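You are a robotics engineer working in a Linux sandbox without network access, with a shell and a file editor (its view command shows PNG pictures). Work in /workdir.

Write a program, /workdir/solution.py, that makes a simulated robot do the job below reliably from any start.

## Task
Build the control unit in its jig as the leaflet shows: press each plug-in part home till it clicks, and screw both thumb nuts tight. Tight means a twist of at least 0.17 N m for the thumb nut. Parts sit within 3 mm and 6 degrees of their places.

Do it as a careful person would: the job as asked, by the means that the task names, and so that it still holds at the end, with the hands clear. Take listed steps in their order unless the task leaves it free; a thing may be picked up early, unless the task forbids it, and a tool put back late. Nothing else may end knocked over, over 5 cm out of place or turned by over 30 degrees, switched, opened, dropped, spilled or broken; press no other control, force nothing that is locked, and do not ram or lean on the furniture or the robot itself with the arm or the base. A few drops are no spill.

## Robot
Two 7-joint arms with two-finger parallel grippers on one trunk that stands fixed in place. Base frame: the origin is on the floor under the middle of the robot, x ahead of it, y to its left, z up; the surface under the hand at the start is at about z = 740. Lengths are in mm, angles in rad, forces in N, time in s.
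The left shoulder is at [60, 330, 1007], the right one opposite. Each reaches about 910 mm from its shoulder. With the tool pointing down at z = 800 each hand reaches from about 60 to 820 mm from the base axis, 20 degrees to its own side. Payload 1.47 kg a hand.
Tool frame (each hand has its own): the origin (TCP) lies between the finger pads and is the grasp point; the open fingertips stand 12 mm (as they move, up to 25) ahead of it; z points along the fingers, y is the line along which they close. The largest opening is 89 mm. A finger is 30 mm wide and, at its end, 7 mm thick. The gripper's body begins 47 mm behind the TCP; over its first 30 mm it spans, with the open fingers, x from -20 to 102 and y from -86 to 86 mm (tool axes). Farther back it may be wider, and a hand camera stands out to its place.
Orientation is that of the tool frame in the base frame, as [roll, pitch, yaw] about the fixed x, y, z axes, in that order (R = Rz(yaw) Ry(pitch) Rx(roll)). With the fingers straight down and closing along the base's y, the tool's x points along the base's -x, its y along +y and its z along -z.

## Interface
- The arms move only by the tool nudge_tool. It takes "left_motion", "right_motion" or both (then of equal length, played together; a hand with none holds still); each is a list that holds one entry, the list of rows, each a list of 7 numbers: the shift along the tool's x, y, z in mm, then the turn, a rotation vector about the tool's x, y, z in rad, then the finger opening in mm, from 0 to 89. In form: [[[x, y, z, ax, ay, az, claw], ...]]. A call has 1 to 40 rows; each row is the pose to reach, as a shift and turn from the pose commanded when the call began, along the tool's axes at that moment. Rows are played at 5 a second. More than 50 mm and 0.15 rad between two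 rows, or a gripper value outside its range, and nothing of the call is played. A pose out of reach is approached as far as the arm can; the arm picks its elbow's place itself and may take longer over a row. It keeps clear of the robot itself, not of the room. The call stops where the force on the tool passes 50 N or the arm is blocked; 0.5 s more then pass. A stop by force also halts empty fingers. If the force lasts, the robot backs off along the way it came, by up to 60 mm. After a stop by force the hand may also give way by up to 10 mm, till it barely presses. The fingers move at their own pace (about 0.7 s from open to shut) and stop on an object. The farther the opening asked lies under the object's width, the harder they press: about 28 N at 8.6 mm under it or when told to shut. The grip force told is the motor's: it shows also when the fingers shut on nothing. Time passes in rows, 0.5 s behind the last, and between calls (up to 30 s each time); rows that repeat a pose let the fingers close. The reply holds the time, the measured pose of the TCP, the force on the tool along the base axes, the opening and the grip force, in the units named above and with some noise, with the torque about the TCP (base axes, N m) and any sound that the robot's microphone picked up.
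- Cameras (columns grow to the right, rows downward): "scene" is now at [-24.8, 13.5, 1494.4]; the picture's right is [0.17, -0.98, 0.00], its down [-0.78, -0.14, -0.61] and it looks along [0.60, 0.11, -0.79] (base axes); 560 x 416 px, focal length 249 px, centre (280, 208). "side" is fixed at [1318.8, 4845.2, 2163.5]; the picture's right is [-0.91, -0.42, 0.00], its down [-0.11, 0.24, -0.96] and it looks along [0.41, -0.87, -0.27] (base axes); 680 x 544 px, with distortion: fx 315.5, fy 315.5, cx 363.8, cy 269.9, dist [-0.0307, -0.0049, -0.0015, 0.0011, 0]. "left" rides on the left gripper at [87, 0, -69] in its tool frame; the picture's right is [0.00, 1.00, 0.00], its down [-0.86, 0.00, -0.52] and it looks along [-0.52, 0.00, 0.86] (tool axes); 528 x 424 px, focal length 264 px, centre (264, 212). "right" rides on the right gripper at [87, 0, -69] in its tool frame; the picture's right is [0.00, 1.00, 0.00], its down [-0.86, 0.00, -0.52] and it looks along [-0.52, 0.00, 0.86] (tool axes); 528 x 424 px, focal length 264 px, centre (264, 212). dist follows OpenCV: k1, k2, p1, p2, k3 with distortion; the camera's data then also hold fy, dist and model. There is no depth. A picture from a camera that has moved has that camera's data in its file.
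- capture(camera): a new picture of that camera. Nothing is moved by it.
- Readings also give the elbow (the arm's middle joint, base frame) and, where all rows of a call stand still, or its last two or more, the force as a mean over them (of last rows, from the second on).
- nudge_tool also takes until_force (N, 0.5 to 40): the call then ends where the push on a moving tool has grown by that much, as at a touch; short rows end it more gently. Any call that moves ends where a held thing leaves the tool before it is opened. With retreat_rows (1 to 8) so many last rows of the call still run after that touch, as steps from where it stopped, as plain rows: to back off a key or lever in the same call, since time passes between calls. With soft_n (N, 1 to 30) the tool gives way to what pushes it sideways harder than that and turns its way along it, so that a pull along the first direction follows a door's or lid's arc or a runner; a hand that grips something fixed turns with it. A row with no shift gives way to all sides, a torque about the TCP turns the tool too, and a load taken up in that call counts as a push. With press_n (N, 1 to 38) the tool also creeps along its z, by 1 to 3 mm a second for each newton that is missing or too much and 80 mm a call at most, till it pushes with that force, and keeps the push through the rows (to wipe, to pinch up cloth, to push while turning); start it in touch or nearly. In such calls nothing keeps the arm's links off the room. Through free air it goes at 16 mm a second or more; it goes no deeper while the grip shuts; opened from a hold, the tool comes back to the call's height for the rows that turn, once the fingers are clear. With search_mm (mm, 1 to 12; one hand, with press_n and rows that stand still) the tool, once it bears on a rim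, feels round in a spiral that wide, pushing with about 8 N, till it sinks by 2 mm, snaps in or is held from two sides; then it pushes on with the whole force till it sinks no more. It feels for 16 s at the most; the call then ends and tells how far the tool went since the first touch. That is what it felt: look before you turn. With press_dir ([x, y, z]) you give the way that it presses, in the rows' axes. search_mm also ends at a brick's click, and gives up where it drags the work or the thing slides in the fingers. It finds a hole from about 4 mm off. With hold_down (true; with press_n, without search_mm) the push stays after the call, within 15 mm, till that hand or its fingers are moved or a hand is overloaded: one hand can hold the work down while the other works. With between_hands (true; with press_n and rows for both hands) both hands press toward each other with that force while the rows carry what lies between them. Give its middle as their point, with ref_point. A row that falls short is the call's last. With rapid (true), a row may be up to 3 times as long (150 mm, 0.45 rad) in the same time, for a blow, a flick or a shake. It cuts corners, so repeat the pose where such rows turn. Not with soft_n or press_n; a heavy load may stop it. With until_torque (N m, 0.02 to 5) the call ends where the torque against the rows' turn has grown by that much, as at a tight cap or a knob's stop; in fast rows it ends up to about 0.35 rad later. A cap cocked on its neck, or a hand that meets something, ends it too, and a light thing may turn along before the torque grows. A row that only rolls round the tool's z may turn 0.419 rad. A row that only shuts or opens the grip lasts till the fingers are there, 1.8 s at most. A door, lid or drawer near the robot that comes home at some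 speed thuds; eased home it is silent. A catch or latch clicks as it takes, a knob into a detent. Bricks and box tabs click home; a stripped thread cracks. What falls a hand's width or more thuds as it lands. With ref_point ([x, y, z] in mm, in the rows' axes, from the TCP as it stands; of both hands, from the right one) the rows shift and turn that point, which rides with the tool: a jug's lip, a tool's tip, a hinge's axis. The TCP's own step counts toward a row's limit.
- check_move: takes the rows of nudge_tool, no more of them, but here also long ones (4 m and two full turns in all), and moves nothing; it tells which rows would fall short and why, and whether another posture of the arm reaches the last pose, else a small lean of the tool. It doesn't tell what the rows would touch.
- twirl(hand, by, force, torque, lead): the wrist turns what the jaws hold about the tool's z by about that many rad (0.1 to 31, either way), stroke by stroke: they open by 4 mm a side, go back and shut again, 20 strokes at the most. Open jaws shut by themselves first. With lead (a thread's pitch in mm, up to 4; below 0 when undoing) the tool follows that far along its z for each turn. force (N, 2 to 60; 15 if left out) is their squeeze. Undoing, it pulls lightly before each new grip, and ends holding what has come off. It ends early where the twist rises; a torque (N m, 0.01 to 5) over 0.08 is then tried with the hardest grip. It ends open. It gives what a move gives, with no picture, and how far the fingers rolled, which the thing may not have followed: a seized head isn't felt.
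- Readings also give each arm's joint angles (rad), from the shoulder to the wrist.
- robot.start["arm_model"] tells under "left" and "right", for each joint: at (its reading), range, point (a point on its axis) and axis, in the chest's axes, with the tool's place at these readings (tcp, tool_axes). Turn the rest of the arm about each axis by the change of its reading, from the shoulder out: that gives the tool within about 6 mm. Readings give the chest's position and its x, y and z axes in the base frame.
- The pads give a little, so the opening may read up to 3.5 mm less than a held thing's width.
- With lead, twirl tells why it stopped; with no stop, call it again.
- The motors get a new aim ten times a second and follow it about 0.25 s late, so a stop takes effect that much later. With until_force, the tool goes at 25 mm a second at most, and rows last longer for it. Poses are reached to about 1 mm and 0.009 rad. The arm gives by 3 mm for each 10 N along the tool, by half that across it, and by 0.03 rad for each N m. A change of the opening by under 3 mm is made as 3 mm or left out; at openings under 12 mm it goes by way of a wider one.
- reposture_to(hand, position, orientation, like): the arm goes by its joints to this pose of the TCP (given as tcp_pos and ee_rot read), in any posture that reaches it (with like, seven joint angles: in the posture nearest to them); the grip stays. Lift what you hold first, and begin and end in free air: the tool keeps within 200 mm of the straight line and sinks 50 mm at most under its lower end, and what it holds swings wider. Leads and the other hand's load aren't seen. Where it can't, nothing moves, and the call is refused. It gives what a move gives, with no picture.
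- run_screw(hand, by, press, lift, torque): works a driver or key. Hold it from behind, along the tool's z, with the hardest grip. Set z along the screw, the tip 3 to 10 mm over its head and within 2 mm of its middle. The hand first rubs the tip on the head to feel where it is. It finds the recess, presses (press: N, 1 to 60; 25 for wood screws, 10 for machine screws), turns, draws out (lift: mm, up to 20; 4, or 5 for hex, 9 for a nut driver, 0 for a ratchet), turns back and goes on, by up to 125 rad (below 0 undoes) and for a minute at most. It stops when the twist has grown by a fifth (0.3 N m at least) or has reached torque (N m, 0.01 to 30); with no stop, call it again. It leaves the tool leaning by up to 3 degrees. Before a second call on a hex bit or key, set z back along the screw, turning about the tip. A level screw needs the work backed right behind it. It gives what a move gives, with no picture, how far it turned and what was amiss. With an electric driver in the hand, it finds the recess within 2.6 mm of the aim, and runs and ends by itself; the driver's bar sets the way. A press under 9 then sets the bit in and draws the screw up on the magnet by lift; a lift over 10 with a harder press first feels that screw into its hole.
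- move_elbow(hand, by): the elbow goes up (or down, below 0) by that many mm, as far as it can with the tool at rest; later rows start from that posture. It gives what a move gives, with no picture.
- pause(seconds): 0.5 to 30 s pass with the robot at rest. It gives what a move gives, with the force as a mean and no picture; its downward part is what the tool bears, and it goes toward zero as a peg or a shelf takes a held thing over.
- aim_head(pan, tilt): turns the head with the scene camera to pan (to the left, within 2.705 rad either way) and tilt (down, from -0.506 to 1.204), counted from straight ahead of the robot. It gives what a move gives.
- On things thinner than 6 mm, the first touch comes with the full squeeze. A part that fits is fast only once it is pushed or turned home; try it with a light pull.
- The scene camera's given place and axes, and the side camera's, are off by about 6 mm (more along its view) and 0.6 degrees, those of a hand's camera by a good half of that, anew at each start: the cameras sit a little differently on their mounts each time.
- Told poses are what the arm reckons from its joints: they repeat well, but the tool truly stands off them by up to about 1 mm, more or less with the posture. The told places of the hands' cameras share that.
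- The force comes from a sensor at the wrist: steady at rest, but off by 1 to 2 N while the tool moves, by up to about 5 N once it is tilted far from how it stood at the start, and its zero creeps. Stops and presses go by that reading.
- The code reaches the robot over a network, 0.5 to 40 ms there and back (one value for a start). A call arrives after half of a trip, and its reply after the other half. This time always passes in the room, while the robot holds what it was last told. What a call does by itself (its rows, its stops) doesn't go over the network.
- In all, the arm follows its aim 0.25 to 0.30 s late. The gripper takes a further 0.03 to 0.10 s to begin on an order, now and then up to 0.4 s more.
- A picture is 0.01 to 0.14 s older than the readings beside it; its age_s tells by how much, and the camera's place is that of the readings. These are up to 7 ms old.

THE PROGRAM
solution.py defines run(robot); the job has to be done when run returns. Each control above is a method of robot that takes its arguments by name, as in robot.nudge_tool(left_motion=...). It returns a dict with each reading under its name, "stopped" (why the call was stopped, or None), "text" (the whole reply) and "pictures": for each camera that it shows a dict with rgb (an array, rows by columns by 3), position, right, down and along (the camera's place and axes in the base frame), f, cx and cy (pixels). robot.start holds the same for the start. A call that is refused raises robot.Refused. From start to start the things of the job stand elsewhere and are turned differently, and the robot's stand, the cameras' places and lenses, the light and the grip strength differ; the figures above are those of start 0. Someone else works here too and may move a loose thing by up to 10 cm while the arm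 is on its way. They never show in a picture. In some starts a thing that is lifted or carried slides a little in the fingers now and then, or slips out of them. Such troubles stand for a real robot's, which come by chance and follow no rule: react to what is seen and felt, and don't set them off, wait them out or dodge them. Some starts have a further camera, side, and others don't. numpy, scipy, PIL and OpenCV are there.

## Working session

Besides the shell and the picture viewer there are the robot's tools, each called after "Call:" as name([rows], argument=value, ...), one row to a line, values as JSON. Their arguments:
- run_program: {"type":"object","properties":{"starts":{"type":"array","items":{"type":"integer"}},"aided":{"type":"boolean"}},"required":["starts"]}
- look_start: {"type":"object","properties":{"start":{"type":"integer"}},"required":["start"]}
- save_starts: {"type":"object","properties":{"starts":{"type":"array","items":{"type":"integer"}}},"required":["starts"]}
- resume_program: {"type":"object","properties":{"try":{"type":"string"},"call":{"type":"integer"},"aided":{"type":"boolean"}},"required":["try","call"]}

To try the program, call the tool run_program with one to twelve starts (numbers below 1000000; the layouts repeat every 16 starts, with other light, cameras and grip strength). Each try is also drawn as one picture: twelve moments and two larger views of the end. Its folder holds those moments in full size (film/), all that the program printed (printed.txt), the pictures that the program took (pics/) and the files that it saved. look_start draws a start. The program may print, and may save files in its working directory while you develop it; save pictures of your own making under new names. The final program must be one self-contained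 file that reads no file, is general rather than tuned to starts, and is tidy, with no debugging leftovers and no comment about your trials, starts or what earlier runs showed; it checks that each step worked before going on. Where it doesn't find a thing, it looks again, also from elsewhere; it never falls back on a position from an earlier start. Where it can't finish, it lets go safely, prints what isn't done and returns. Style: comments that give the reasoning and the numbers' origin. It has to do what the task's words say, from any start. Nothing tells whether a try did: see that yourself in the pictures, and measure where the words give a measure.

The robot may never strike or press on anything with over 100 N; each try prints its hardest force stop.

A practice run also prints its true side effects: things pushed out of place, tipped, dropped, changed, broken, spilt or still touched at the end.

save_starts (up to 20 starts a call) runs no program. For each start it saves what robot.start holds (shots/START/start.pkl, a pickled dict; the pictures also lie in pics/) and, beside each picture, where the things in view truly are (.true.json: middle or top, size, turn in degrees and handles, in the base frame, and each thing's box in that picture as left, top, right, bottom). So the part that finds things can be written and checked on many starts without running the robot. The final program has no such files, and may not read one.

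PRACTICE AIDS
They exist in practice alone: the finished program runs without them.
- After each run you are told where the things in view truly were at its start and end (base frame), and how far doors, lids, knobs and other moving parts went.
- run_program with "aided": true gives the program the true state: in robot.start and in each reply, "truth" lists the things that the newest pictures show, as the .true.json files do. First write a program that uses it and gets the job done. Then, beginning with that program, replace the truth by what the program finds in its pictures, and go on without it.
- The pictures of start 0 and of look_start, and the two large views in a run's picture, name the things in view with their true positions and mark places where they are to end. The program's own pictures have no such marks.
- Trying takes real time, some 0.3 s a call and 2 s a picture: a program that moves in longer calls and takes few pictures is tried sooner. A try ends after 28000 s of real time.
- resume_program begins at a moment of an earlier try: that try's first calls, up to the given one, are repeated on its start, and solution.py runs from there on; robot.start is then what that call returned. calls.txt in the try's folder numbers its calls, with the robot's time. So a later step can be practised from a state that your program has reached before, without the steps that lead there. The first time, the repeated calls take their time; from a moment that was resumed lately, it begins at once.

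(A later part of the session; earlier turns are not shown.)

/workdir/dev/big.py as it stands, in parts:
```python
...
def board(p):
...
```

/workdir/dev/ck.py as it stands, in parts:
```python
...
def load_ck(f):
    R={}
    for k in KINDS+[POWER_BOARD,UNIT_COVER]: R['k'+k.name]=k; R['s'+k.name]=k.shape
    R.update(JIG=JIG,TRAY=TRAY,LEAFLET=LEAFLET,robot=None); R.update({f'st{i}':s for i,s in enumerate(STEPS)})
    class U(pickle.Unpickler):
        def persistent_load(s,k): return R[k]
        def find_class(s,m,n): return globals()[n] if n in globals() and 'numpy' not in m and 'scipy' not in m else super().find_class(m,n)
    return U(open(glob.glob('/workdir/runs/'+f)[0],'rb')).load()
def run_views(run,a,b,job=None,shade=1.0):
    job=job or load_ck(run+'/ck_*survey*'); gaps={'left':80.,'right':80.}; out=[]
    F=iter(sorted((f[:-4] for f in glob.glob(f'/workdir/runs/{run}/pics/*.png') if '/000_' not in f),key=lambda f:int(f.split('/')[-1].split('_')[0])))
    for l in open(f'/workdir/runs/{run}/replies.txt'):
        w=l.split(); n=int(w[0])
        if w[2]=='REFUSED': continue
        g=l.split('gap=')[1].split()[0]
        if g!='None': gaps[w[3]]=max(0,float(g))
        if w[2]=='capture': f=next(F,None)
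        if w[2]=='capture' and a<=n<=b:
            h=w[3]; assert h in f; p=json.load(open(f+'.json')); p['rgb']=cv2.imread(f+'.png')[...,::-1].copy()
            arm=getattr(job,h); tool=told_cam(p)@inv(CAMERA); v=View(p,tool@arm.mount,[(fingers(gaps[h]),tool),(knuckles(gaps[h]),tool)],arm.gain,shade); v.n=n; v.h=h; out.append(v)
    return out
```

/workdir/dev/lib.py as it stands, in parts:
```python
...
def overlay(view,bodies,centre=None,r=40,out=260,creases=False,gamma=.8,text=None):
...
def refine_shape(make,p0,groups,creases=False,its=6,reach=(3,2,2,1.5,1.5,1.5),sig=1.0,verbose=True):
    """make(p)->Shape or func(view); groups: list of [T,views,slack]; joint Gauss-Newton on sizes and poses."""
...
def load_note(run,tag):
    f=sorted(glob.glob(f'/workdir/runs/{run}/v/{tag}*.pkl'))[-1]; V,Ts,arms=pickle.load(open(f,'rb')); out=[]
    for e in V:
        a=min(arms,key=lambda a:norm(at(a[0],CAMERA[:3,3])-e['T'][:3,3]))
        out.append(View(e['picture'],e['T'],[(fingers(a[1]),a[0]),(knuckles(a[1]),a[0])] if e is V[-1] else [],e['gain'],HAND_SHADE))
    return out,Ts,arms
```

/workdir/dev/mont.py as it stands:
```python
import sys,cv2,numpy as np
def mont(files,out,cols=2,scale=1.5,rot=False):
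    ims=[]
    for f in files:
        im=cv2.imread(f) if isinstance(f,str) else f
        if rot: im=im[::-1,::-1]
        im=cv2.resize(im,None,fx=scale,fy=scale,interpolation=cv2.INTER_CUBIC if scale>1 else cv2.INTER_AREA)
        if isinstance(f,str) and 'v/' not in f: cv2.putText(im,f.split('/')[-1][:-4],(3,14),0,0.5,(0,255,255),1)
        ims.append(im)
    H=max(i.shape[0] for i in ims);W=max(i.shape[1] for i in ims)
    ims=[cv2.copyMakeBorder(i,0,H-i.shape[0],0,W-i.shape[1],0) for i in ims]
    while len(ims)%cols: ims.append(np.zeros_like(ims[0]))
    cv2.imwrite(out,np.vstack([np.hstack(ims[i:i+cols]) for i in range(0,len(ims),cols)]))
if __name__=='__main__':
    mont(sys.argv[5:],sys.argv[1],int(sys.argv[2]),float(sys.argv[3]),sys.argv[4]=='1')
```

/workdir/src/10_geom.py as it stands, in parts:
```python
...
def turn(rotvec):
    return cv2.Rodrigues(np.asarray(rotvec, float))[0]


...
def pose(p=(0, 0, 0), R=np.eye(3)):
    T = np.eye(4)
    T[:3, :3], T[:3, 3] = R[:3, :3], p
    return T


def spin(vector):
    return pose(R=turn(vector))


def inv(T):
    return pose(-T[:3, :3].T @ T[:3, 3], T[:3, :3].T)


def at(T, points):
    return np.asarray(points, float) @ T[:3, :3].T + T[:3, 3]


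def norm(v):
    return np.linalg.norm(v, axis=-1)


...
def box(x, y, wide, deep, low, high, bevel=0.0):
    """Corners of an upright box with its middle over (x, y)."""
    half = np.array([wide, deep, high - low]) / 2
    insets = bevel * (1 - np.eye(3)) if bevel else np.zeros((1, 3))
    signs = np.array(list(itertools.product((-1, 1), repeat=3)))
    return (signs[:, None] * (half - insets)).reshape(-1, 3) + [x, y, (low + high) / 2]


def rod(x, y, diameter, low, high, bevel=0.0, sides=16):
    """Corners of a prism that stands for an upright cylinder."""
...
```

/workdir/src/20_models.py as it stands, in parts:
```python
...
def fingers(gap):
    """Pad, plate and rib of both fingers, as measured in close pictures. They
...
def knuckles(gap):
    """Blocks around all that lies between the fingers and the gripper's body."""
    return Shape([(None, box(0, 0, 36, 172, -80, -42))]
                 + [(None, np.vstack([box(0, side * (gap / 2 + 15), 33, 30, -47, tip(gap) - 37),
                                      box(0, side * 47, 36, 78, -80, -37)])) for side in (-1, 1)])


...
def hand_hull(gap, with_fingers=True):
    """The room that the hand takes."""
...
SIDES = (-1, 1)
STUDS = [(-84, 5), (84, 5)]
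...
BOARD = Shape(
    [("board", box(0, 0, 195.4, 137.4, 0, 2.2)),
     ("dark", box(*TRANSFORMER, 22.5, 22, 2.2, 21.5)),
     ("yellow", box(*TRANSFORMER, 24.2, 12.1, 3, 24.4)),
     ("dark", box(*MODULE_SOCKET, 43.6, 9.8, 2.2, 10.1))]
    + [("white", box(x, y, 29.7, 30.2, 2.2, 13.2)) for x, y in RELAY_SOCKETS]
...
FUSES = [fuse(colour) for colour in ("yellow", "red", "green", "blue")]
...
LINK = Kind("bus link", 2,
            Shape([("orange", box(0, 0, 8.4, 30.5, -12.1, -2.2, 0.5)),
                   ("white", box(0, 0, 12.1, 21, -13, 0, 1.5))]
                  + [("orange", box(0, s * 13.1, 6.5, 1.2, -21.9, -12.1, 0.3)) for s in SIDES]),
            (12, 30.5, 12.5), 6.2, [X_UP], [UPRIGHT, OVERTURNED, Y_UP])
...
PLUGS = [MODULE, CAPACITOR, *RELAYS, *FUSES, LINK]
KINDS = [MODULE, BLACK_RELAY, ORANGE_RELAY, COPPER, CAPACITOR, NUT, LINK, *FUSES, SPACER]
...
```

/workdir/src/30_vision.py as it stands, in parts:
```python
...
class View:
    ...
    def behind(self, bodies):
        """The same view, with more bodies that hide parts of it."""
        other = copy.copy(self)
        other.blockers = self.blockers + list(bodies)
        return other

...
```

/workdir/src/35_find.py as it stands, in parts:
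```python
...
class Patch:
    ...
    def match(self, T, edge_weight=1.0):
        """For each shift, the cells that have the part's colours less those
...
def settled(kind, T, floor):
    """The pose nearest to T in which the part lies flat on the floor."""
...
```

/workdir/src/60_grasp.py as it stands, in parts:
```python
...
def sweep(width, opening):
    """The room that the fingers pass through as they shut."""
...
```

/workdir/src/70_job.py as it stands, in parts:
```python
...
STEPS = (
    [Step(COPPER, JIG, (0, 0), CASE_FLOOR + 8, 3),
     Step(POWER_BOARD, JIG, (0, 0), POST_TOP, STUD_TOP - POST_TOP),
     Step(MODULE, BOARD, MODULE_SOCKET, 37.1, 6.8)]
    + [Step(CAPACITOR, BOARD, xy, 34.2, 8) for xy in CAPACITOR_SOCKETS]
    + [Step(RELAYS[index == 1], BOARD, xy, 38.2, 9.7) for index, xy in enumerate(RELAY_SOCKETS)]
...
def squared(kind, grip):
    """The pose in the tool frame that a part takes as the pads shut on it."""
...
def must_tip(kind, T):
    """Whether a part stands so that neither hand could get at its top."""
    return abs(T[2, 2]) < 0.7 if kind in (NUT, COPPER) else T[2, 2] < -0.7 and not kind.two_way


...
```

```bash
cd /workdir; W=150 dev/lg 017_start50 400 630 | grep -v ' bear ' | sed 's/; the commanded.*//'; echo; W=150 dev/lg 017_start52 440 552 | grep -v ' bear '| sed 's/; the commanded.*//' | uniq; r=runs/017_start50/v; s=runs/017_start52/v; python dev/mont.py v/m.png 6 0.7 0 $(ls $r/04[0-9]*[1].png $r/05*1.png $r/05*_base0.png $r/05*after0.png $r/06*1.png $s/04[4-9]*1.png $s/05*1.png | sort)
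```

```text
[400] pressed 0.53 True
[403] after orange relay 0.98 [-0.4 0.3 0.]
[415] take black relay right cost 6.31 rating 0.93 moved [0.1 -0.1 -0.2] [0 0 -0.]
[418] set down black relay [486.7 -289.5 753.9]
black relay: the right arm stopped: stopped in row 4 (right hand): the held thing left the tool
[432] take black relay left cost 1.32 rating 0.98 moved [-0.1 -0.8 0.3] [0 0 0.003]
[435] set down black relay [441.1 -104.8 759.8]
[453] take black relay right cost 3.43 rating 0.93 moved [0.6 0 -1.2] [0 0 -0.002]
[465] take black relay left cost 0 rating 1.0 moved [-0.9 -2.3 -0.9] [0 0 -0.003]
black relay: the left arm stopped: stopped in row 2 (left hand): the held thing left the tool
black relay: no hand can get at the black relay
[500] take black relay left cost 2.55 rating 0.35 moved [1.4 -0.3 -3.6] [0. 0 0.002]
[509] held black relay [5.9 6.2 4.6 5.7 2.5 3.7] [1.1 0 2.8] [0 -0.075 -0.]
[512] lowered [0.6 -0.7 2.4]
[520] pressed -13.3 False
[534] after black relay 0.69 [0.9 -0.7 -0.]
black relay: it isn't home
[546] take black relay left cost 2.18 rating 0.59 moved [1.1 -1. -1.7] [0 0 0.006]
black relay: the left arm stopped: stopped in row 3 (left hand): the held thing left the tool
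[563] take black relay right cost 2.41 rating 0.47 moved [0.2 1.6 0.1] [0. 0 0.001]
[567] set down black relay [456. -96. 780.6]
[589] take black relay right cost 3.83 rating 0.64 moved [-0.1 -0.5 -0.7] [0 0 -0.019]
[601] take black relay left cost 0 rating 0.81 moved [-0.7 -1. -2.1] [0. 0 -0.008]
black relay: the left hand didn't get the black relay
[606] set down black relay [486.7 -289.6 753.9]
[622] take black relay right cost 3.01 rating 0.78 moved [-0.1 0.6 -0.5] [0. 0 -0.]
black relay: there is no room to set the black relay down
black relay: there is no room to set the black relay down
<run_path>.Trouble: the black relay couldn't be fitted
real 1192.4409520626068

[443] take black relay right cost 3.81 rating 0.67 moved [-0.6 -0.4 -0.3] [0. 0 0.002]
[455] take black relay left cost 0 rating 1.01 moved [-0.8 0 -2.] [0. 0 -0.006]
black relay: the right arm stopped: stopped (left hand): the held thing left the tool
[480] take black relay right cost 4.2 rating 0.62 moved [-2.3 -0.2 -1.9] [0 0 -0.002]
[493] take black relay left cost 0 rating 0.83 moved [-2.1 -0.9 1.4] [0 0 0.014]
[506] held black relay [8.1 5.3 7.4 4. 4.3 4.3] [0.2 0 -0.2] [0 -0.014 0.]
[509] lowered [0.9 0.5 5.6]
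[513] pressed 0.2 True
[516] after black relay 0.72 [0.7 0.5 0.]
[528] take black relay right cost 4.0 rating 0.89 moved [-0.1 0.5 -0.2] [0 0 -0.002]
black relay: the right arm stopped: stopped (right hand): the held thing left the tool
[549] take black relay right cost 3.02 rating 0.78 moved [0 -0.4 0.3] [0. 0.001 0.004]
black relay: there is no room to set the black relay down
<run_path>.Trouble: the black relay couldn't be fitted
real 1020.0505971908569
```

View /workdir/v/m.png

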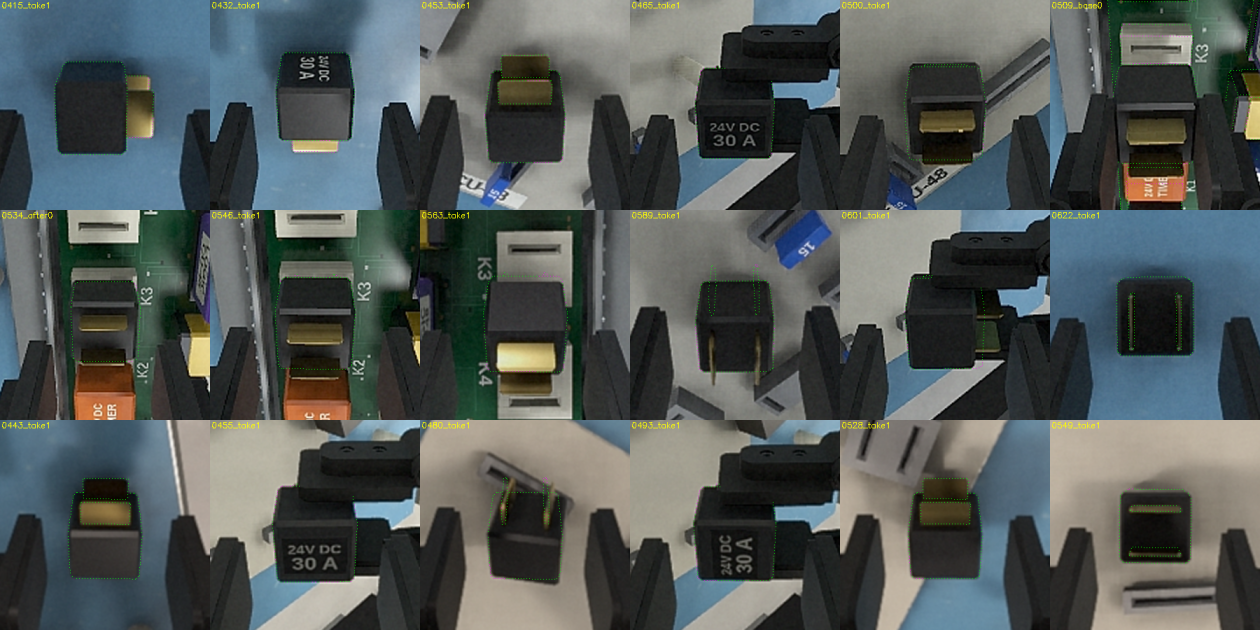

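```bash
cd /workdir/dev; cat > t3.py <<'EOF'
from ck import *
import lib
lib.note=lambda *a,**k:None
job=load_ck('017_start52/ck_*done8*'); views,Ts,arms=load_note('017_start52','0549_take')
kind=BLACK_RELAY; arm=job.right; grip=squared(kind,Ts[0]); tool=arms[1][0]@pose(30*Z)
print(tool,grip)
room=job.bench.room()
print(must_tip(kind,tool@grip))
tool = min((tool @ spin(side * np.pi / 2 * Y) for side in SIDES), key=lambda T: T[2, 2])
T = settled(kind, tool @ grip, 0); T = pose(-at(T, kind.shape.middle) * [1, 1, 0]) @ T
t=T@inv(grip); print(T,t,at(t,fingers(28).points)[:,2].min(),[at(t,c)[:,2].min().round() for c in hand_hull(42).corners],at(t,sweep(28,42).points)[:,2].min())
job=load_ck('017_start50/ck_*done7*')
V=run_views('017_start50',468,500,job); print([(v.n,v.h) for v in V])
for l in open('/workdir/runs/017_start50/truth.txt'):
    n=int(l.split()[0])
    if n==V[-3].n: print([(t['name'],t.get('middle')) for t in json.loads(l.split(' ',1)[1]) if 'relay' in t['name']])
EOF
python t3.py
```

```text
[[   0.87   -0.06    0.5   495.15]
 [  -0.05   -1.     -0.03 -224.02]
 [   0.5     0.     -0.87  780.72]
 [   0.      0.      0.      1.  ]] [[  0.87   0.    -0.5  -13.01]
 [  0.     1.     0.     0.  ]
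 [  0.5   -0.     0.87  32.61]
 [  0.     0.     0.     1.  ]]
True
[[  0.    -0.06  -1.   -17.32]
 [  0.    -1.     0.06   1.02]
 [ -1.    -0.     0.    13.9 ]
 [  0.     0.     0.     1.  ]] [[ 0.5  -0.06 -0.86 17.37]
 [-0.03 -1.    0.05 -1.02]
 [-0.87 -0.   -0.5  18.92]
 [ 0.    0.    0.    1.  ]] -5.16081242055218 [np.float64(12.0), np.float64(-7.0), np.float64(5.0), np.float64(12.0), np.float64(-7.0), np.float64(5.0), np.float64(18.0), np.float64(25.0), np.float64(-46.0), np.float64(49.0)] -7.160221570125813
[(478, 'right'), (480, 'right'), (482, 'right'), (484, 'right'), (490, 'left'), (492, 'left'), (494, 'left'), (496, 'left'), (498, 'left'), (500, 'left')]
[('black relay', None), ('orange relay', None), ('black relay', None), ('black relay', None)]
```

```bash
cd /workdir; grep -h -i '50 N\|passed\|blocked' runs/017_start*/replies.txt | cut -c1-330; W=120 dev/lg 017_start51 1030 1056; W=120 dev/lg 017_start51 1190 1213;  W=120 dev/lg 017_start54 730 770;  W=120 dev/lg 017_start54 813 852; r=runs/017_start51/v; s=runs/017_start54/v; python dev/mont.py v/m.png 6 0.7 0 $(ls $r/10[1-9]* $r/11* $r/12[0-6]* $s/07[3-9]* $s/08[0-6]* | grep 'take1.png\|base0.png\|after0.png' | sort)
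```

```text
970 t=1414.7 nudge_tool left 4 {} p=[618.9, 275.5, 863.2] F=[-1.6, 3.7, -1.9] M=[0.16, 0.04, -0.03] gap=16.1 g=28.2 {'stopped': 'stopped in row 4 (left hand): the arm was blocked; the commanded pose is now the measured one'}
87 t=146.8 nudge_tool left 8 {'press_n': 9, 'press_dir': [-0.0019999986666669333, 0.00040734558424889984, 0.9999979170352846], 'search_mm': 3} p=[611.9, 252.8, 784.7] F=[-0.5, 2.1, 3.7] M=[0.11, 0.0, -0.03] gap=20.8 g=1.2 {'stopped': 'stopped in row 8 (left hand): the force on the tool passed its limit at 50 N (the readings are 
835 t=1270.3 nudge_tool left 8 {'press_n': 38, 'press_dir': [-0.05397375982610954, -0.0015903313927471186, 0.9985410878357956]} p=[466.0, 272.7, 794.2] F=[0.2, -0.2, -1.2] M=[0.04, 0.01, 0.02] gap=4.7 g=26.6 {'stopped': 'stopped in row 7 (left hand): the force on the tool passed its limit at 70 N (the readings are from after the
912 t=1390.0 nudge_tool right 1 {} p=[375.2, 67.6, 767.4] F=[-0.2, 0.4, -1.1] M=[-0.04, -0.03, -0.02] gap=18.7 g=23.3 {'stopped': 'stopped in row 1 (right hand): the force on the tool passed its limit at 50 N (the readings are from after the stop); the commanded pose is now the measured one'}
[1031] lowered [0 0.3 7.7]
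[1032] bear 10 {} [-0.5 0.8 9.7] [468.6 172.8 813.4] 12
[1033] bear 18 {} [-1.9 0.2 18.] [468.5 172.9 813.3] 12
[1034] bear 24 {} [-1.3 0.5 24.] [468.3 172.9 813.1] 12
[1035] bear 29 {} [0.6 0.4 26.7] [468.4 172.7 810.2] 12
[1036] bear 34 {} [-1.7 -0.4 32.8] [467.7 172.7 797.4] 12
[1037] bear 38 {} [-1.4 -0.6 37.1] [467.7 172.7 797.4] 12
[1038] bear 38 {} [-0.9 0.2 38.9] [467.8 172.7 797.3] 12
[1039] bear 1 {} [-0.7 -0.5 0.1] [468.2 172.6 797.6] 12
[1039] pressed -8.2 False
[1044] bear 10 {} [-0.4 -0.7 10.1] [469.2 172.2 818.7] 12
[1045] bear 18 {} [-0.4 0 18.5] [469.1 172.3 818.7] 12
[1046] bear 24 {} [0.3 0.6 24.6] [469. 172.3 818.7] 12
[1047] bear 29 {} [-0.3 0.3 29.6] [469. 172.3 818.6] 12
[1048] bear 34 {} [-0.4 1.4 33.3] [468.8 172.5 818.6] 12
[1049] bear 38 {} [-0.5 -0.4 37.8] [468.8 172.6 818.7] 12
[1050] bear 38 {} [-1.3 0.1 39.7] [468.8 172.6 818.7] 12
[1051] bear 1 {} [-0.1 -0.2 -0.4] [468.9 171.7 818.9] 12
[1054] after bus link 0.31 [-3. -0.8 0.]
bus link: it isn't home
[1191] lowered [0.7 -0.2 8.3]
[1192] bear 10 {} [-1.1 -0.5 9.6] [468.8 172.6 813.8] 12
[1193] bear 18 {} [-1.9 0.2 17.7] [468.6 172.6 813.7] 12
[1194] bear 24 {} [-1.4 0.6 24.1] [468.5 172.6 813.5] 12
[1195] bear 29 {} [0.1 0.4 27.9] [468.2 172.4 812.4] 12
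[1196] bear 34 {} [0.4 0 27.] [467.1 172.8 798.] 12
[1197] bear 1 {} [-0.3 -0.1 0.2] [467.9 172.7 798.4] 12
[1197] pressed -7.23 False
[1202] bear 10 {} [-0.4 -1.1 9.9] [468.6 172.7 819.] 12
[1203] bear 18 {} [-0.9 -0.4 18.2] [468.5 172.7 819.] 12
[1204] bear 24 {} [-0.7 0.4 24.5] [468.4 172.7 819.] 12
[1205] bear 29 {} [-1.1 0 29.5] [468.3 172.7 819.] 12
[1206] bear 34 {} [-1.5 -0.3 34.8] [468.3 172.8 819.] 12
[1207] bear 38 {} [-1.4 1.1 38.4] [468.2 172.8 819.] 12
[1208] bear 38 {} [-1.7 -0.6 39.7] [468.2 172.8 819.] 12
[1209] bear 1 {} [-0.4 -0.4 -0.4] [468.7 172.8 819.2] 12
[1212] after bus link 0.54 [-5.2 -1.1 0.]
bus link: it isn't home
[730] take yellow fuse left cost 0 rating 0.75 moved [-0.5 1.2 -0.6] [0. 0 -0.007]
[742] held yellow fuse [3.8 1.2 3.8 1. -2.7 1.1] [0.4 0 -0.4] [0. -0.017 0.]
[744] lowered [0.8 -1.2 7.3]
[745] bear 9 {'search_mm': 3} [0.9 -0.2 -1.] [467. 273. 802.6] 7
[746] bear 1 {} [1.6 0 1.3] [467.5 272.8 802.6] 7
[747] bear 10 {} [2.4 0.1 9.7] [467.4 272.8 802.6] 7
[748] bear 18 {} [0.8 -0.5 16.9] [467.3 272.6 802.4] 7
[749] bear 24 {} [-0.1 -0.8 23.8] [467.1 272.3 801.8] 7
[750] bear 29 {} [-0.8 -1.5 28.9] [467.5 271.4 801.3] 7
[751] bear 34 {} [2.4 -1.7 32.4] [467.4 270.9 800.9] 7
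[752] bear 38 {} [-0.3 -1.7 36.7] [467. 269.9 800.3] 7
[753] bear 38 {} [0.3 -0.9 38.7] [467. 270. 799.] 7
[754] bear 1 {} [0.5 -0.3 -0.6] [467.5 272.7 798.9] 7
[754] pressed -3.21 False
[759] bear 10 {} [-2.6 1.4 10.1] [465.5 278.2 793.9] 7
[760] bear 18 {} [-1.1 1.5 17.7] [465.4 278.2 793.9] 7
[761] bear 24 {} [-0.6 -0.6 23.9] [465.3 278.3 794.] 7
[762] bear 29 {} [-0.9 0 27.7] [465.3 278.3 794.] 7
[763] bear 34 {} [-0.8 -0.5 34.8] [465.2 278.4 794.] 7
[764] bear 38 {} [-1. 0.3 38.3] [465.1 278.4 794.] 7
[765] bear 38 {} [0.1 1. 39.6] [465. 278.3 794.] 7
[766] bear 1 {} [0.3 0.1 1.5] [467.4 277.6 794.1] 7
[769] after yellow fuse -0.37 [1.7 -1. -0.]
yellow fuse: it isn't home
[813] take yellow fuse left cost 0 rating 0.77 moved [-0.4 1. -1.] [0. 0 -0.012]
[825] held yellow fuse [4. 4.1 -1.7 1.7 -2.9 1.7] [0.2 0 2.9] [0 -0.021 0.]
[827] lowered [0.5 -0.9 6.4]
[828] bear 9 {'search_mm': 3} [0. 0.1 -0.7] [467.9 272. 803.1] 7
[829] bear 1 {} [0.4 0 -0.8] [468.2 271.9 803.1] 7
[830] bear 10 {} [-1.1 -0.2 9.9] [468.1 271.9 803.1] 7
[831] bear 18 {} [-0.6 0.2 17.5] [468. 271.7 802.9] 7
[832] bear 24 {} [-1.9 -0.4 23.2] [467.8 271.3 802.6] 7
[833] bear 29 {} [-1.5 -0.9 29.5] [467.7 271.2 802.4] 7
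[834] bear 34 {} [-0.8 0.6 33.8] [467.6 271.1 802.2] 7
[835] bear 38 {} [0.2 -0.2 -1.2] [466. 272.5 794.8] 7
[836] bear 1 {} [-1. -0.4 1.3] [478.2 270.7 794.7] 7
[836] pressed -9.28 False
[841] bear 10 {} [-3.5 0.7 8.7] [466.5 276.9 794.3] 7
[842] bear 18 {} [-1.1 1.5 15.5] [466.4 277. 794.3] 7
[843] bear 24 {} [-2.7 0.9 23.6] [466.3 277. 794.3] 7
[844] bear 29 {} [-2.4 0.4 29.8] [466.2 277. 794.3] 7
[845] bear 34 {} [-0.9 -0.1 34.1] [466.1 277. 794.2] 7
[846] bear 38 {} [0.7 1.2 36.7] [465.9 277.1 794.3] 7
[847] bear 38 {} [1.1 -0.8 36.3] [465.9 277.2 794.3] 7
[848] bear 1 {} [-0.1 0.2 1.4] [468.7 276.7 794.7] 7
[851] after yellow fuse -0.3 [3.6 -0.8 -0.]
yellow fuse: it isn't home
```

View /workdir/v/m.png

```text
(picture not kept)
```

```bash
cd /workdir; W=120 dev/lg 017_start51 1226 1246 | grep -v 'bear [123][0489]'; grep -h -A1 '^\[\(1029\|1189\|1227\|97[0-9]\|98[0-9]\)\] held' runs/017_start51/log.txt | sed 's/  */ /g' | grep -v '^--'; grep -h -A1 '^\[\(742\|825\|9[45][0-9]\)\] held' runs/017_start54/log.txt | sed 's/  */ /g'| grep -v '^--';  W=120 dev/lg 017_start54 945 962; grep -A3 -h '^--- \(745\|828\)$' runs/017_start54/texts.txt | cut -c1-300; cd dev; cat > t4.py <<'EOF'
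from ck import *
ims=[]
for run,tag,kind in [('017_start51','1029',LINK),('017_start51','1189',LINK),('017_start51','1227',LINK),('017_start54','0742',FUSES[0]),('017_start54','0825',FUSES[0]),('017_start54','095?',FUSES[0])]:
    views,Ts,arms=load_note(run,tag+'_base')
    v=views[0]
    ims.append(overlay(v,[(kind.shape,Ts[0]),(BOARD,Ts[1])],Ts[0][:3,3]-20*Z,42,420,True,.5,tag))
cv2.imwrite('/workdir/v/m.png',np.vstack([np.hstack(ims[:3]),np.hstack(ims[3:])]))
EOF
python t4.py
```

```text
[1227] held bus link [2.9 2.8 1.2 0.1 0.3 -0.2] [-0.1 0 0.1] [0. 0.007 0.]
[1229] lowered [-0.1 -0.2 8.3]
[1235] bear 1 {} [-0.7 -0.2 -0.4] [466.9 172.4 798.2] 12
[1235] pressed -8.04 False
[1242] bear 1 {} [-0.6 -0.5 0.1] [468.7 172.7 810.] 13
[1245] after bus link 0.51 [-1.5 0.3 0.]
[983] held bus link [ 3. 3. 1.8 -0. 0.3 -0.1] [-0. 0. 0.4] [ 0. 0.007 -0. ]
[983] refit 0.21 [ 0.1 -0. 0.2] [ 0. -0. 0.002]
[1029] held bus link [ 1.6 1.5 -0.1 -1.1 -0.7 -1.2] [-0.1 0. 0.2] [0. 0.006 0. ]
[1029] refit 0.21 [ 0.2 -0.1 -0.1] [-0. -0. -0.002]
[1189] held bus link [ 2.2 2.1 0.6 -0.5 -0.4 -0.7] [-0.094 0. -0.041] [0. 0.007 0. ]
[1189] refit 0.22 [-0.3 0.2 0.1] [ 0. 0. -0.003]
[1227] held bus link [ 2.9 2.8 1.2 0.1 0.3 -0.2] [-0.1 0. 0.1] [0. 0.007 0. ]
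[1227] refit 0.22 [-0. -0.1 0. ] [-0. -0. 0.001]
[742] held yellow fuse [ 3.8 1.2 3.8 1. -2.7 1.1] [ 0.4 0. -0.4] [ 0. -0.017 0. ]
[742] refit 0.23 [-0.3 1.3 0.2] [-0. 0. 0.011]
[825] held yellow fuse [ 4. 4.1 -1.7 1.7 -2.9 1.7] [0.2 0. 2.9] [-0. -0.021 0. ]
[825] refit 0.24 [ 1. -1. 0.1] [-0. 0. -0.001]
[951] held yellow fuse [ 4.3 3.8 0.5 1.8 -2.4 1.8] [ 0.1 -0. 0.3] [-0. -0.006 -0. ]
[951] refit 0.25 [-0.2 0.7 0. ] [-0. -0. -0.004]
[951] held yellow fuse [4.3 3.8 0.5 1.8 -2.4 1.8] [0.1 0 0.3] [0 -0.006 -0.]
[953] lowered [1.3 -1.1 6.9]
[954] bear 9 {'search_mm': 3} [1.3 1.8 -0.5] [463.2 280.9 807.5] 7
[955] bear 1 {} [-0.1 0.9 1.4] [463.3 280.1 807.3] 7
[956] bear 10 {} [-1.1 1.8 9.7] [463.3 279.9 806.9] 7
[957] bear 18 {} [0. 0.2 17.6] [463.6 279.4 802.1] 8
[958] bear 1 {} [2. -0.3 2.6] [463.9 279.3 802.1] 8
[958] pressed -0.88 True
[961] after yellow fuse 0.39 [1.8 1.8 -0.]
--- 745
the left tool went since the first touch: [-1.0, -3.2, -7.1]
stopped in row 8 (left hand): it sank and bears again, or is held from two sides; the commanded pose is now the measured one
--- 746
--
--- 828
the left tool went since the first touch: [-1.4, -3.4, -7.4]
stopped in row 8 (left hand): it sank and bears again, or is held from two sides; the commanded pose is now the measured one
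--- 829
```

View /workdir/v/m.png

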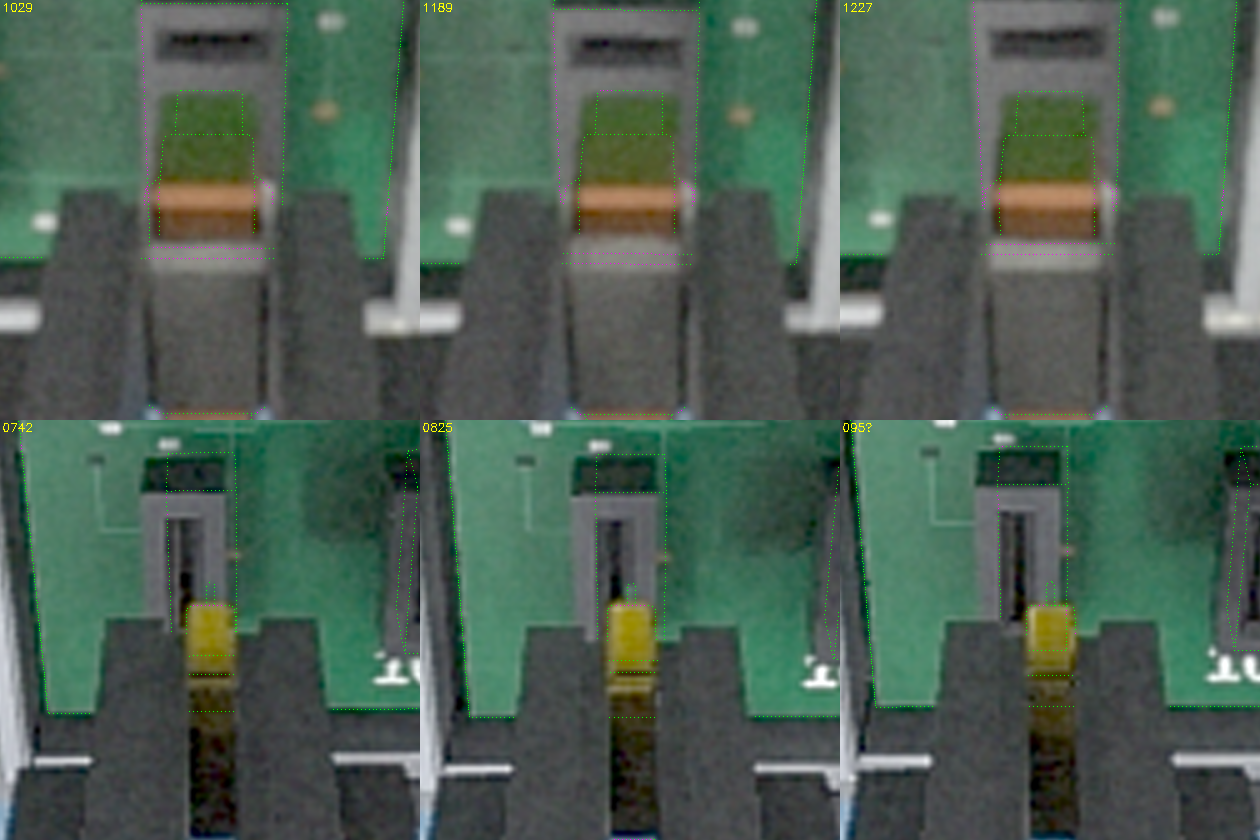

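```bash
cd /workdir; cat > dev/ins.py <<'EOF'
import re,glob,sys,collections
T=collections.defaultdict(list)
for d in sorted(glob.glob(f'/workdir/runs/{sys.argv[1]}_start*')):
    s='';k=None;n=0
    for l in open(d+'/log.txt'):
        m=re.match(r'\[\d+\] held (.*?) \[',l)
        if m: k=m[1]; s=d[-2:]+':'
        m=re.match(r'\[\d+\] lowered \[(.*)\]',l)
        if m: s+=m[1].split()[2]; f=0
        m=re.match(r'\[\d+\] bear (\d+) (\{.*\})',l)
        if m:
            if 'search' in m[2]: s+='S'
            elif m[1]=='1':
                if f: s+=f'/{f}'
                f=0
            else: f=m[1]
        if ' after ' in l or 'go down' in l: T[k].append(s+'!'*('go down' in l))
        if "isn't home" in l: T[k][-1]+='!'
for k,v in T.items(): print(k,' '.join(v))
EOF
python dev/ins.py 017; cd dev; cat > t5.py <<'EOF'
from ck import *
import re
def make(p):
    return ([("board", box(0, 0, p['L'], p['W'], 0, 2.2)),("dark", box(p['tx'],p['ty'], 22.5, 22, 2.2, 21.5)),("yellow", box(p['tx'],p['ty'], 24.2, 12.1, 3, 24.4)),
     ("dark", box(p['mx'],p['my'], p['ml'], p['mw'], 2.2, 10.1))]
    + [("white", box(p[f'r{i}'], p['ry'], p['rw'], p['rl'], 2.2, 13.2)) for i in range(4)]
    + [("white", rod(p[f'c{i}'], p['cy'], 23.8, 2.2, 10.2)) for i in range(2)]
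    + [("dark", box(p[f'f{i}'], p['fy'], p['fw'], p['fl'], 2.2, p['fh'])) for i in range(4)]
    + [("dark", box(p[f'l{i}'], p['ly'], p['lw'], p['ll'], 2.2, p['lh'])) for i in range(2)]
    + [("gold", rod(x, y, 9, 1.5, 2.25)) for x, y in STUDS])
p0=dict(L=195.4,W=137.4,tx=2.4,ty=2,mx=46,my=2,ml=43.6,mw=9.8,r0=-67.5,r1=-22.5,r2=22.5,r3=67.5,ry=48,rw=29.7,rl=30.2,c0=-55.4,c1=-27.6,cy=2,f0=-77.8,f1=-51.2,f2=-24.6,f3=2,fy=-42.2,fw=7.4,fl=22.3,fh=10.1,l0=40,l1=76,ly=-42.4,lw=15.7,ll=33.3,lh=12)
if __name__=='__main__':
  ims=[]
  for s in range(48,56):
    run=f'017_start{s}'
    for l in open(f'/workdir/runs/{run}/log.txt'):
        m=re.match(r'\[(\d+)\] held (capacitor)',l)
        if m:
            views,Ts,arms=load_note(run,f'{int(m[1]):04d}_base'); ims.append(overlay(views[0],[(BOARD,Ts[1])],at(Ts[1],[-45,-42,5]),90,360,True,.5,str(s))); break
  cv2.imwrite('/workdir/v/m.png',np.vstack([np.hstack(ims[:4]),np.hstack(ims[4:])]))
  import collections
  for s in range(48,56):
    D={}
    for l in open(f'/workdir/runs/017_start{s}/truth.txt'):
        t=json.loads(l.split(' ',1)[1]); key=[k for k in t[0] if 'middle' in k or 'top' in k]
        B=[x for x in t if x['name']=='power board']
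        if not B: continue
        P=lambda x:np.array(x[key[0]],float)
        if P(B[0])[2]<770 or P(B[0])[2]>774: continue
        for x in t:
            if key[0] in x and ('fuse' in x['name']) and norm(P(x)-P(B[0]))<110 and P(x)[2]<775: D[x['name'][:3]]=(P(x)-P(B[0])).tolist()
    print(s,D)
  print(t[0])
EOF
python t5.py
```

```text
copper block 48:1. 49:0.2 50:1.5 51:1.9 52:0.7 53:2.4S! 53:-0. 54:4.6S! 54:0. 55:1.
power board 48:-0.3 49:-0.5 50:0.2 51:-0.2 52:-0.3 53:5.3S! 53:37.6S 54:0.1 55:-0.
logic module 48:4.7/18 49:4.9/18 50:4.8/18 51:4./18 52:4.2/24 53:4.1/18 54:4.5/18 55:5.4/18
capacitor 48:4./24 48:6.9/29/29 49:3.5/18 49:4.6/29 50:8.S/38/18 50:6.3/24 51:2.9/18 51:3.2/18 52:6./29 52:4.1/18 53:3.2/18 53:6./18 54:5.2/38/24 54:3.5/18 55:6.3/34 55:3.5/18
black relay 48:7.6/24 48:8.3/29 48:8.7/29 49:8.7/29 49:7.4/24 49:9.5S/34 50:8.3/29 50:2.4/38/38! 51:7.5/29 51:7.6/29 51:8.8/24 52:10.5S/29 52:5.6/24 53:7.3/24 53:7.8/29 53:7.6/29 54:7.3/29 54:7.5/29 54:7.8/24 55:7.3/24 55:8.6/29 55:9./29
orange relay 48:7.8/29 49:8.7/34 50:8.9/29 51:7.7/24 52:8.2/34 53:7.3/24 54:10.4S/29 55:7.5/29
yellow fuse 48:7.9S/24 49:8.8S/38 51:5.3/18 53:6.4S/18 54:7.3S/38/38! 54:6.4S/38/38! 54:6.9S/18 55:6.9S/24
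red fuse 48:5.7/29 49:5./29 51:5.2/24 53:5.5/29 54:6.2S/18 55:7.4S/29
green fuse 49:6.1/29 51:4.8/18 53:6.5S/24 54:6./38/18 55:5.3/24
blue fuse 49:6./29 51:5.8/29 54:6.5S/24 55:5.6/29
bus link 49:7.9/34/34 49:1.7/24 51:1.1/24 51:7.7/38/38! 51:8.3/34/38! 51:8.3/34/18 54:1.3/29 54:1.9/24 55:6.8/34 55:2.2/38/29
spacer 49:-0.5 49:10.8S! 49:0.4 51:0.9 51:0.5 54:1.9 54:10.2S! 54:10.1S! 54:9.9S 55:0.5 55:0.7
cover 49:2.3S 51:-0.2 54:0.1 55:-0.2
thumb nut 49:7.1S 49:6.6S 51:4.7 51:9.6S 54:7.1S 54:7.2S 55:7.8S 55:7.8STraceback (most recent call last):
  File "/workdir/dev/t5.py", line 29, in <module>
    if P(B[0])[2]<770 or P(B[0])[2]>774: continue
       ~~~~~~~^^^
IndexError: index 2 is out of bounds for axis 0 with size 2
```

View /workdir/v/m.png

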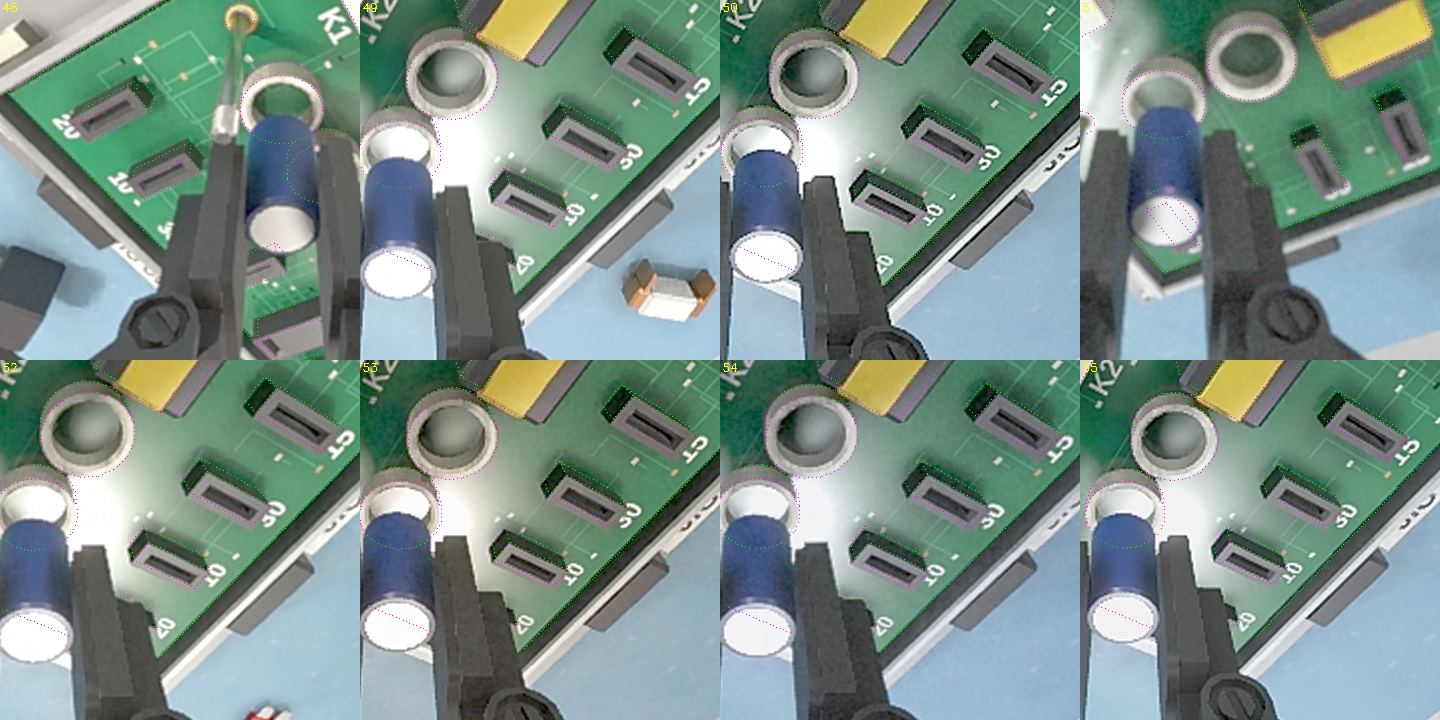

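```bash
cd /workdir/dev; tail -1 ../runs/017_start48/truth.txt | cut -c1-420; cat > t6.py <<'EOF'
from ck import *
import re,collections
from t5 import make,p0
A=collections.defaultdict(set)
for s in range(48,56):
    for l in open(f'/workdir/runs/017_start{s}/truth.txt'):
        t=json.loads(l.split(' ',1)[1]); key=[k for k in t[0] if 'middle' in k or 'top' in k]; tk=[k for k in t[0] if 'turn' in k or 'yaw' in k][0]
        B=[x for x in t if x['name']=='power board']
        if not B: continue
        P=lambda x:np.array(x[key[0]],float)[:2]
        if P(B[0])[1]>400 or abs(B[0][tk]+90)>1.5: continue
        for x in t:
            if key[0] not in x: continue
            d=turn(-np.radians(B[0][tk])*Z)[:2,:2]@(P(x)-P(B[0]))
            for i,st in enumerate(STEPS[2:15]):
                if st.kind.name.split()[-1] in x['name'] and norm(d-st.place[:2,3])<3.5: A[i].add((s,*d.round(2)))
for i in sorted(A):
    a=np.array(list(A[i])); m=np.array([a[a[:,0]==s].mean(0)[1:] for s in set(a[:,0])]); print(STEPS[i+2].kind.name,STEPS[i+2].place[:2,3],m.mean(0),m.std(0),len(m))
G=[]
K={k.name:k for k in KINDS}
for s in range(48,56):
    run=f'017_start{s}'; job=load_ck(run+'/ck_*survey*'); done=2
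    for l in open(f'/workdir/runs/{run}/log.txt'):
        m=re.match(r'\[(\d+)\] take power board.*rating (\S+)',l)
        if m and float(m[2])>.4:
            views,Ts,arms=load_note(run,f'{int(m[1]):04d}_take')
            for v in views: t=v.T@inv(job.left.mount); v.blockers=[(fingers(arms[0][1]),t),(knuckles(arms[0][1]),t)]
            G.append([Ts[0],views,(3,3,3,.02,.02,.05)])
        m=re.match(r'\[(\d+)\] held (.*?) \[',l)
        if m and m[2] in K and K[m[2]] in PLUGS:
            views,Ts,arms=load_note(run,f'{int(m[1]):04d}_base')
            i=min(range(2,15),key=lambda i:norm((Ts[1]@STEPS[i].place-Ts[0])[:2,3]))
            v=views[0].behind([(K[m[2]].shape,Ts[0])]+[(st.kind.shape,Ts[1]@st.place) for st in STEPS[2:i]])
            G.append([Ts[1],[v],(2,2,1,.005,.005,.02)])
print(len(G)); p=refine_shape(make,p0,G,True,5,(4,3,2,1.5,1.5),1.0,False); print({k:round(v,2) for k,v in p.items()}.__repr__().replace('np.float64',''))
EOF
time python t6.py
```

```text
849 [{"name": "copper block", "centre": [561.0, 300.0, 756.0], "size": [40.0, 30.0, 8.0], "yaw": 90.0, "tilt": 0, "foot_top_z": [752.0, 760.0]}, {"name": "power board", "centre": [561.0, 299.0, 772.0], "size": [196.0, 138.0, 24.0], "yaw": -90.0, "tilt": 0, "foot_top_z": [760.0, 784.0]}, {"name": "unit cover", "centre": [747.0, 615.0, 769.0], "size": [210.0, 154.0, 58.0], "yaw": -73.0, "tilt": 0, "foot_top_z": [740.0,
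97
{'L': (195.55), 'W': (137.17), 'tx': (2.07), 'ty': (1.98), 'mx': (45.92), 'my': (1.98), 'ml': (44.0), 'mw': (9.95), 'r0': (-68.86), 'r1': (-22.98), 'r2': (22.96), 'r3': (68.91), 'ry': (47.89), 'rw': (30.12), 'rl': (30.11), 'c0': (-55.89), 'c1': (-27.97), 'cy': (1.95), 'f0': (-78.58), 'f1': (-51.7), 'f2': (-24.7), 'f3': (2.28), 'fy': (-42.95), 'fw': (6.48), 'fl': (22.95), 'fh': (9.95), 'l0': (39.98), 'l1': (75.92), 'ly': (-42.61), 'lw': (16.04), 'll': (33.27), 'lh': (11.97)}
real	0m33.694s
user	0m59.978s
sys	0m3.086s
```

```bash
cd /workdir/dev; sed -i "s/key=\[k for k in t\[0\] if 'middle' in k or 'top' in k\]/key=['centre']/" t6.py; sed -i "s/^print(len(G)); p=/p0.update(r0=-69,r1=-23,r2=23,r3=69,c0=-56,c1=-28,f0=-79,f1=-52,f2=-25,f3=2,fy=-43,fw=8,fl=23,ly=-43,ll=34,tx=2,L=196,W=138); p=/; s/(4,3,2,1.5,1.5)/(1.5,1.5,1.5,1.5,1.5)/" t6.py; python t6.py; python - <<'EOF'
import json,glob,collections
S={}
for f in glob.glob('/workdir/runs/017_start*/truth.txt'):
    for l in open(f):
        for x in json.loads(l.split(' ',1)[1]):
            if x.get('tilt')==0 and 'size' in x and x['foot_top_z'][0]>750: S.setdefault(x['name'],collections.Counter())[(*x['size'],*x['foot_top_z'])]+=1
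for k,v in S.items(): print(k,v.most_common(2))
EOF
```

```text
logic module [46.  2.] [46.56  2.02] [0.26 0.29] 8
capacitor [-55.4   2. ] [-55.66   2.14] [0.38 0.48] 7
capacitor [-27.6   2. ] [-27.96   2.  ] [0.24 0.34] 8
black relay [-67.5  48. ] [-68.84  48.09] [0.28 0.34] 8
orange relay [-22.5  48. ] [-23.25  47.77] [0.57 0.41] 8
black relay [22.5 48. ] [22.75 47.94] [0.4 0.5] 8
black relay [67.5 48. ] [68.67 47.82] [0.18 0.53] 6
yellow fuse [-77.8 -42.2] [-78.96 -42.5 ] [0.37 0.57] 6
red fuse [-51.2 -42.2] [-52.18 -42.32] [0.6  0.25] 6
green fuse [-24.6 -42.2] [-25.75 -43.  ] [0.22 0.31] 5
blue fuse [  2.  -42.2] [  1.05 -43.06] [0.36 0.11] 4
bus link [ 40.  -42.4] [ 39.93 -43.36] [0.27 0.5 ] 4
bus link [ 76.  -42.4] [ 75.74 -43.48] [0.32 0.62] 4
{'L': (195.69), 'W': (137.32), 'tx': (1.99), 'ty': (1.98), 'mx': (45.96), 'my': (1.98), 'ml': (44.05), 'mw': (9.96), 'r0': (-68.9), 'r1': (-22.98), 'r2': (22.98), 'r3': (68.97), 'ry': (47.93), 'rw': (30.15), 'rl': (30.14), 'c0': (-55.93), 'c1': (-27.98), 'cy': (1.95), 'f0': (-79.02), 'f1': (-52.11), 'f2': (-25.09), 'f3': (1.88), 'fy': (-43.04), 'fw': (7.24), 'fl': (23.01), 'fh': (9.86), 'l0': (40.02), 'l1': (75.99), 'ly': (-42.65), 'lw': (16.06), 'll': (33.3), 'lh': (11.97)}
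copper block [((40.0, 30.0, 8.0, 752.0, 760.0), 1543), ((40.0, 30.0, 8.0, 766.0, 774.0), 3)]
power board [((196.0, 138.0, 24.0, 760.0, 784.0), 1461), ((196.0, 138.0, 24.0, 861.0, 886.0), 3)]
logic module [((40.0, 9.0, 34.0, 763.0, 797.0), 1037), ((40.0, 9.0, 34.0, 782.0, 816.0), 2)]
blue capacitor [((18.0, 18.0, 32.0, 762.0, 794.0), 738), ((18.0, 18.0, 32.0, 761.0, 794.0), 21)]
black relay [((28.0, 28.0, 35.0, 763.0, 798.0), 1850), ((28.0, 28.0, 35.0, 820.0, 855.0), 8)]
orange relay [((28.0, 28.0, 35.0, 763.0, 798.0), 838), ((28.0, 28.0, 35.0, 819.0, 854.0), 4)]
yellow fuse [((5.0, 19.0, 19.0, 763.0, 782.0), 94), ((5.0, 19.0, 19.0, 780.0, 800.0), 1)]
red fuse [((5.0, 19.0, 19.0, 782.0, 801.0), 2), ((5.0, 19.0, 19.0, 817.0, 836.0), 2)]
green fuse [((5.0, 19.0, 19.0, 763.0, 782.0), 30), ((5.0, 19.0, 19.0, 781.0, 801.0), 1)]
bus link [((12.0, 31.0, 22.0, 763.0, 785.0), 494), ((12.0, 31.0, 22.0, 772.0, 794.0), 48)]
white spacer [((14.0, 14.0, 42.0, 762.0, 804.0), 191), ((14.0, 14.0, 42.0, 862.0, 904.0), 2)]
unit cover [((210.0, 154.0, 58.0, 766.0, 825.0), 84), ((210.0, 154.0, 58.0, 766.0, 824.0), 4)]
thumb nut [((25.0, 25.0, 14.0, 806.0, 820.0), 56), ((25.0, 25.0, 14.0, 860.0, 874.0), 2)]
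blue fuse [((5.0, 19.0, 19.0, 763.0, 782.0), 93), ((5.0, 19.0, 19.0, 781.0, 801.0), 2)]
```

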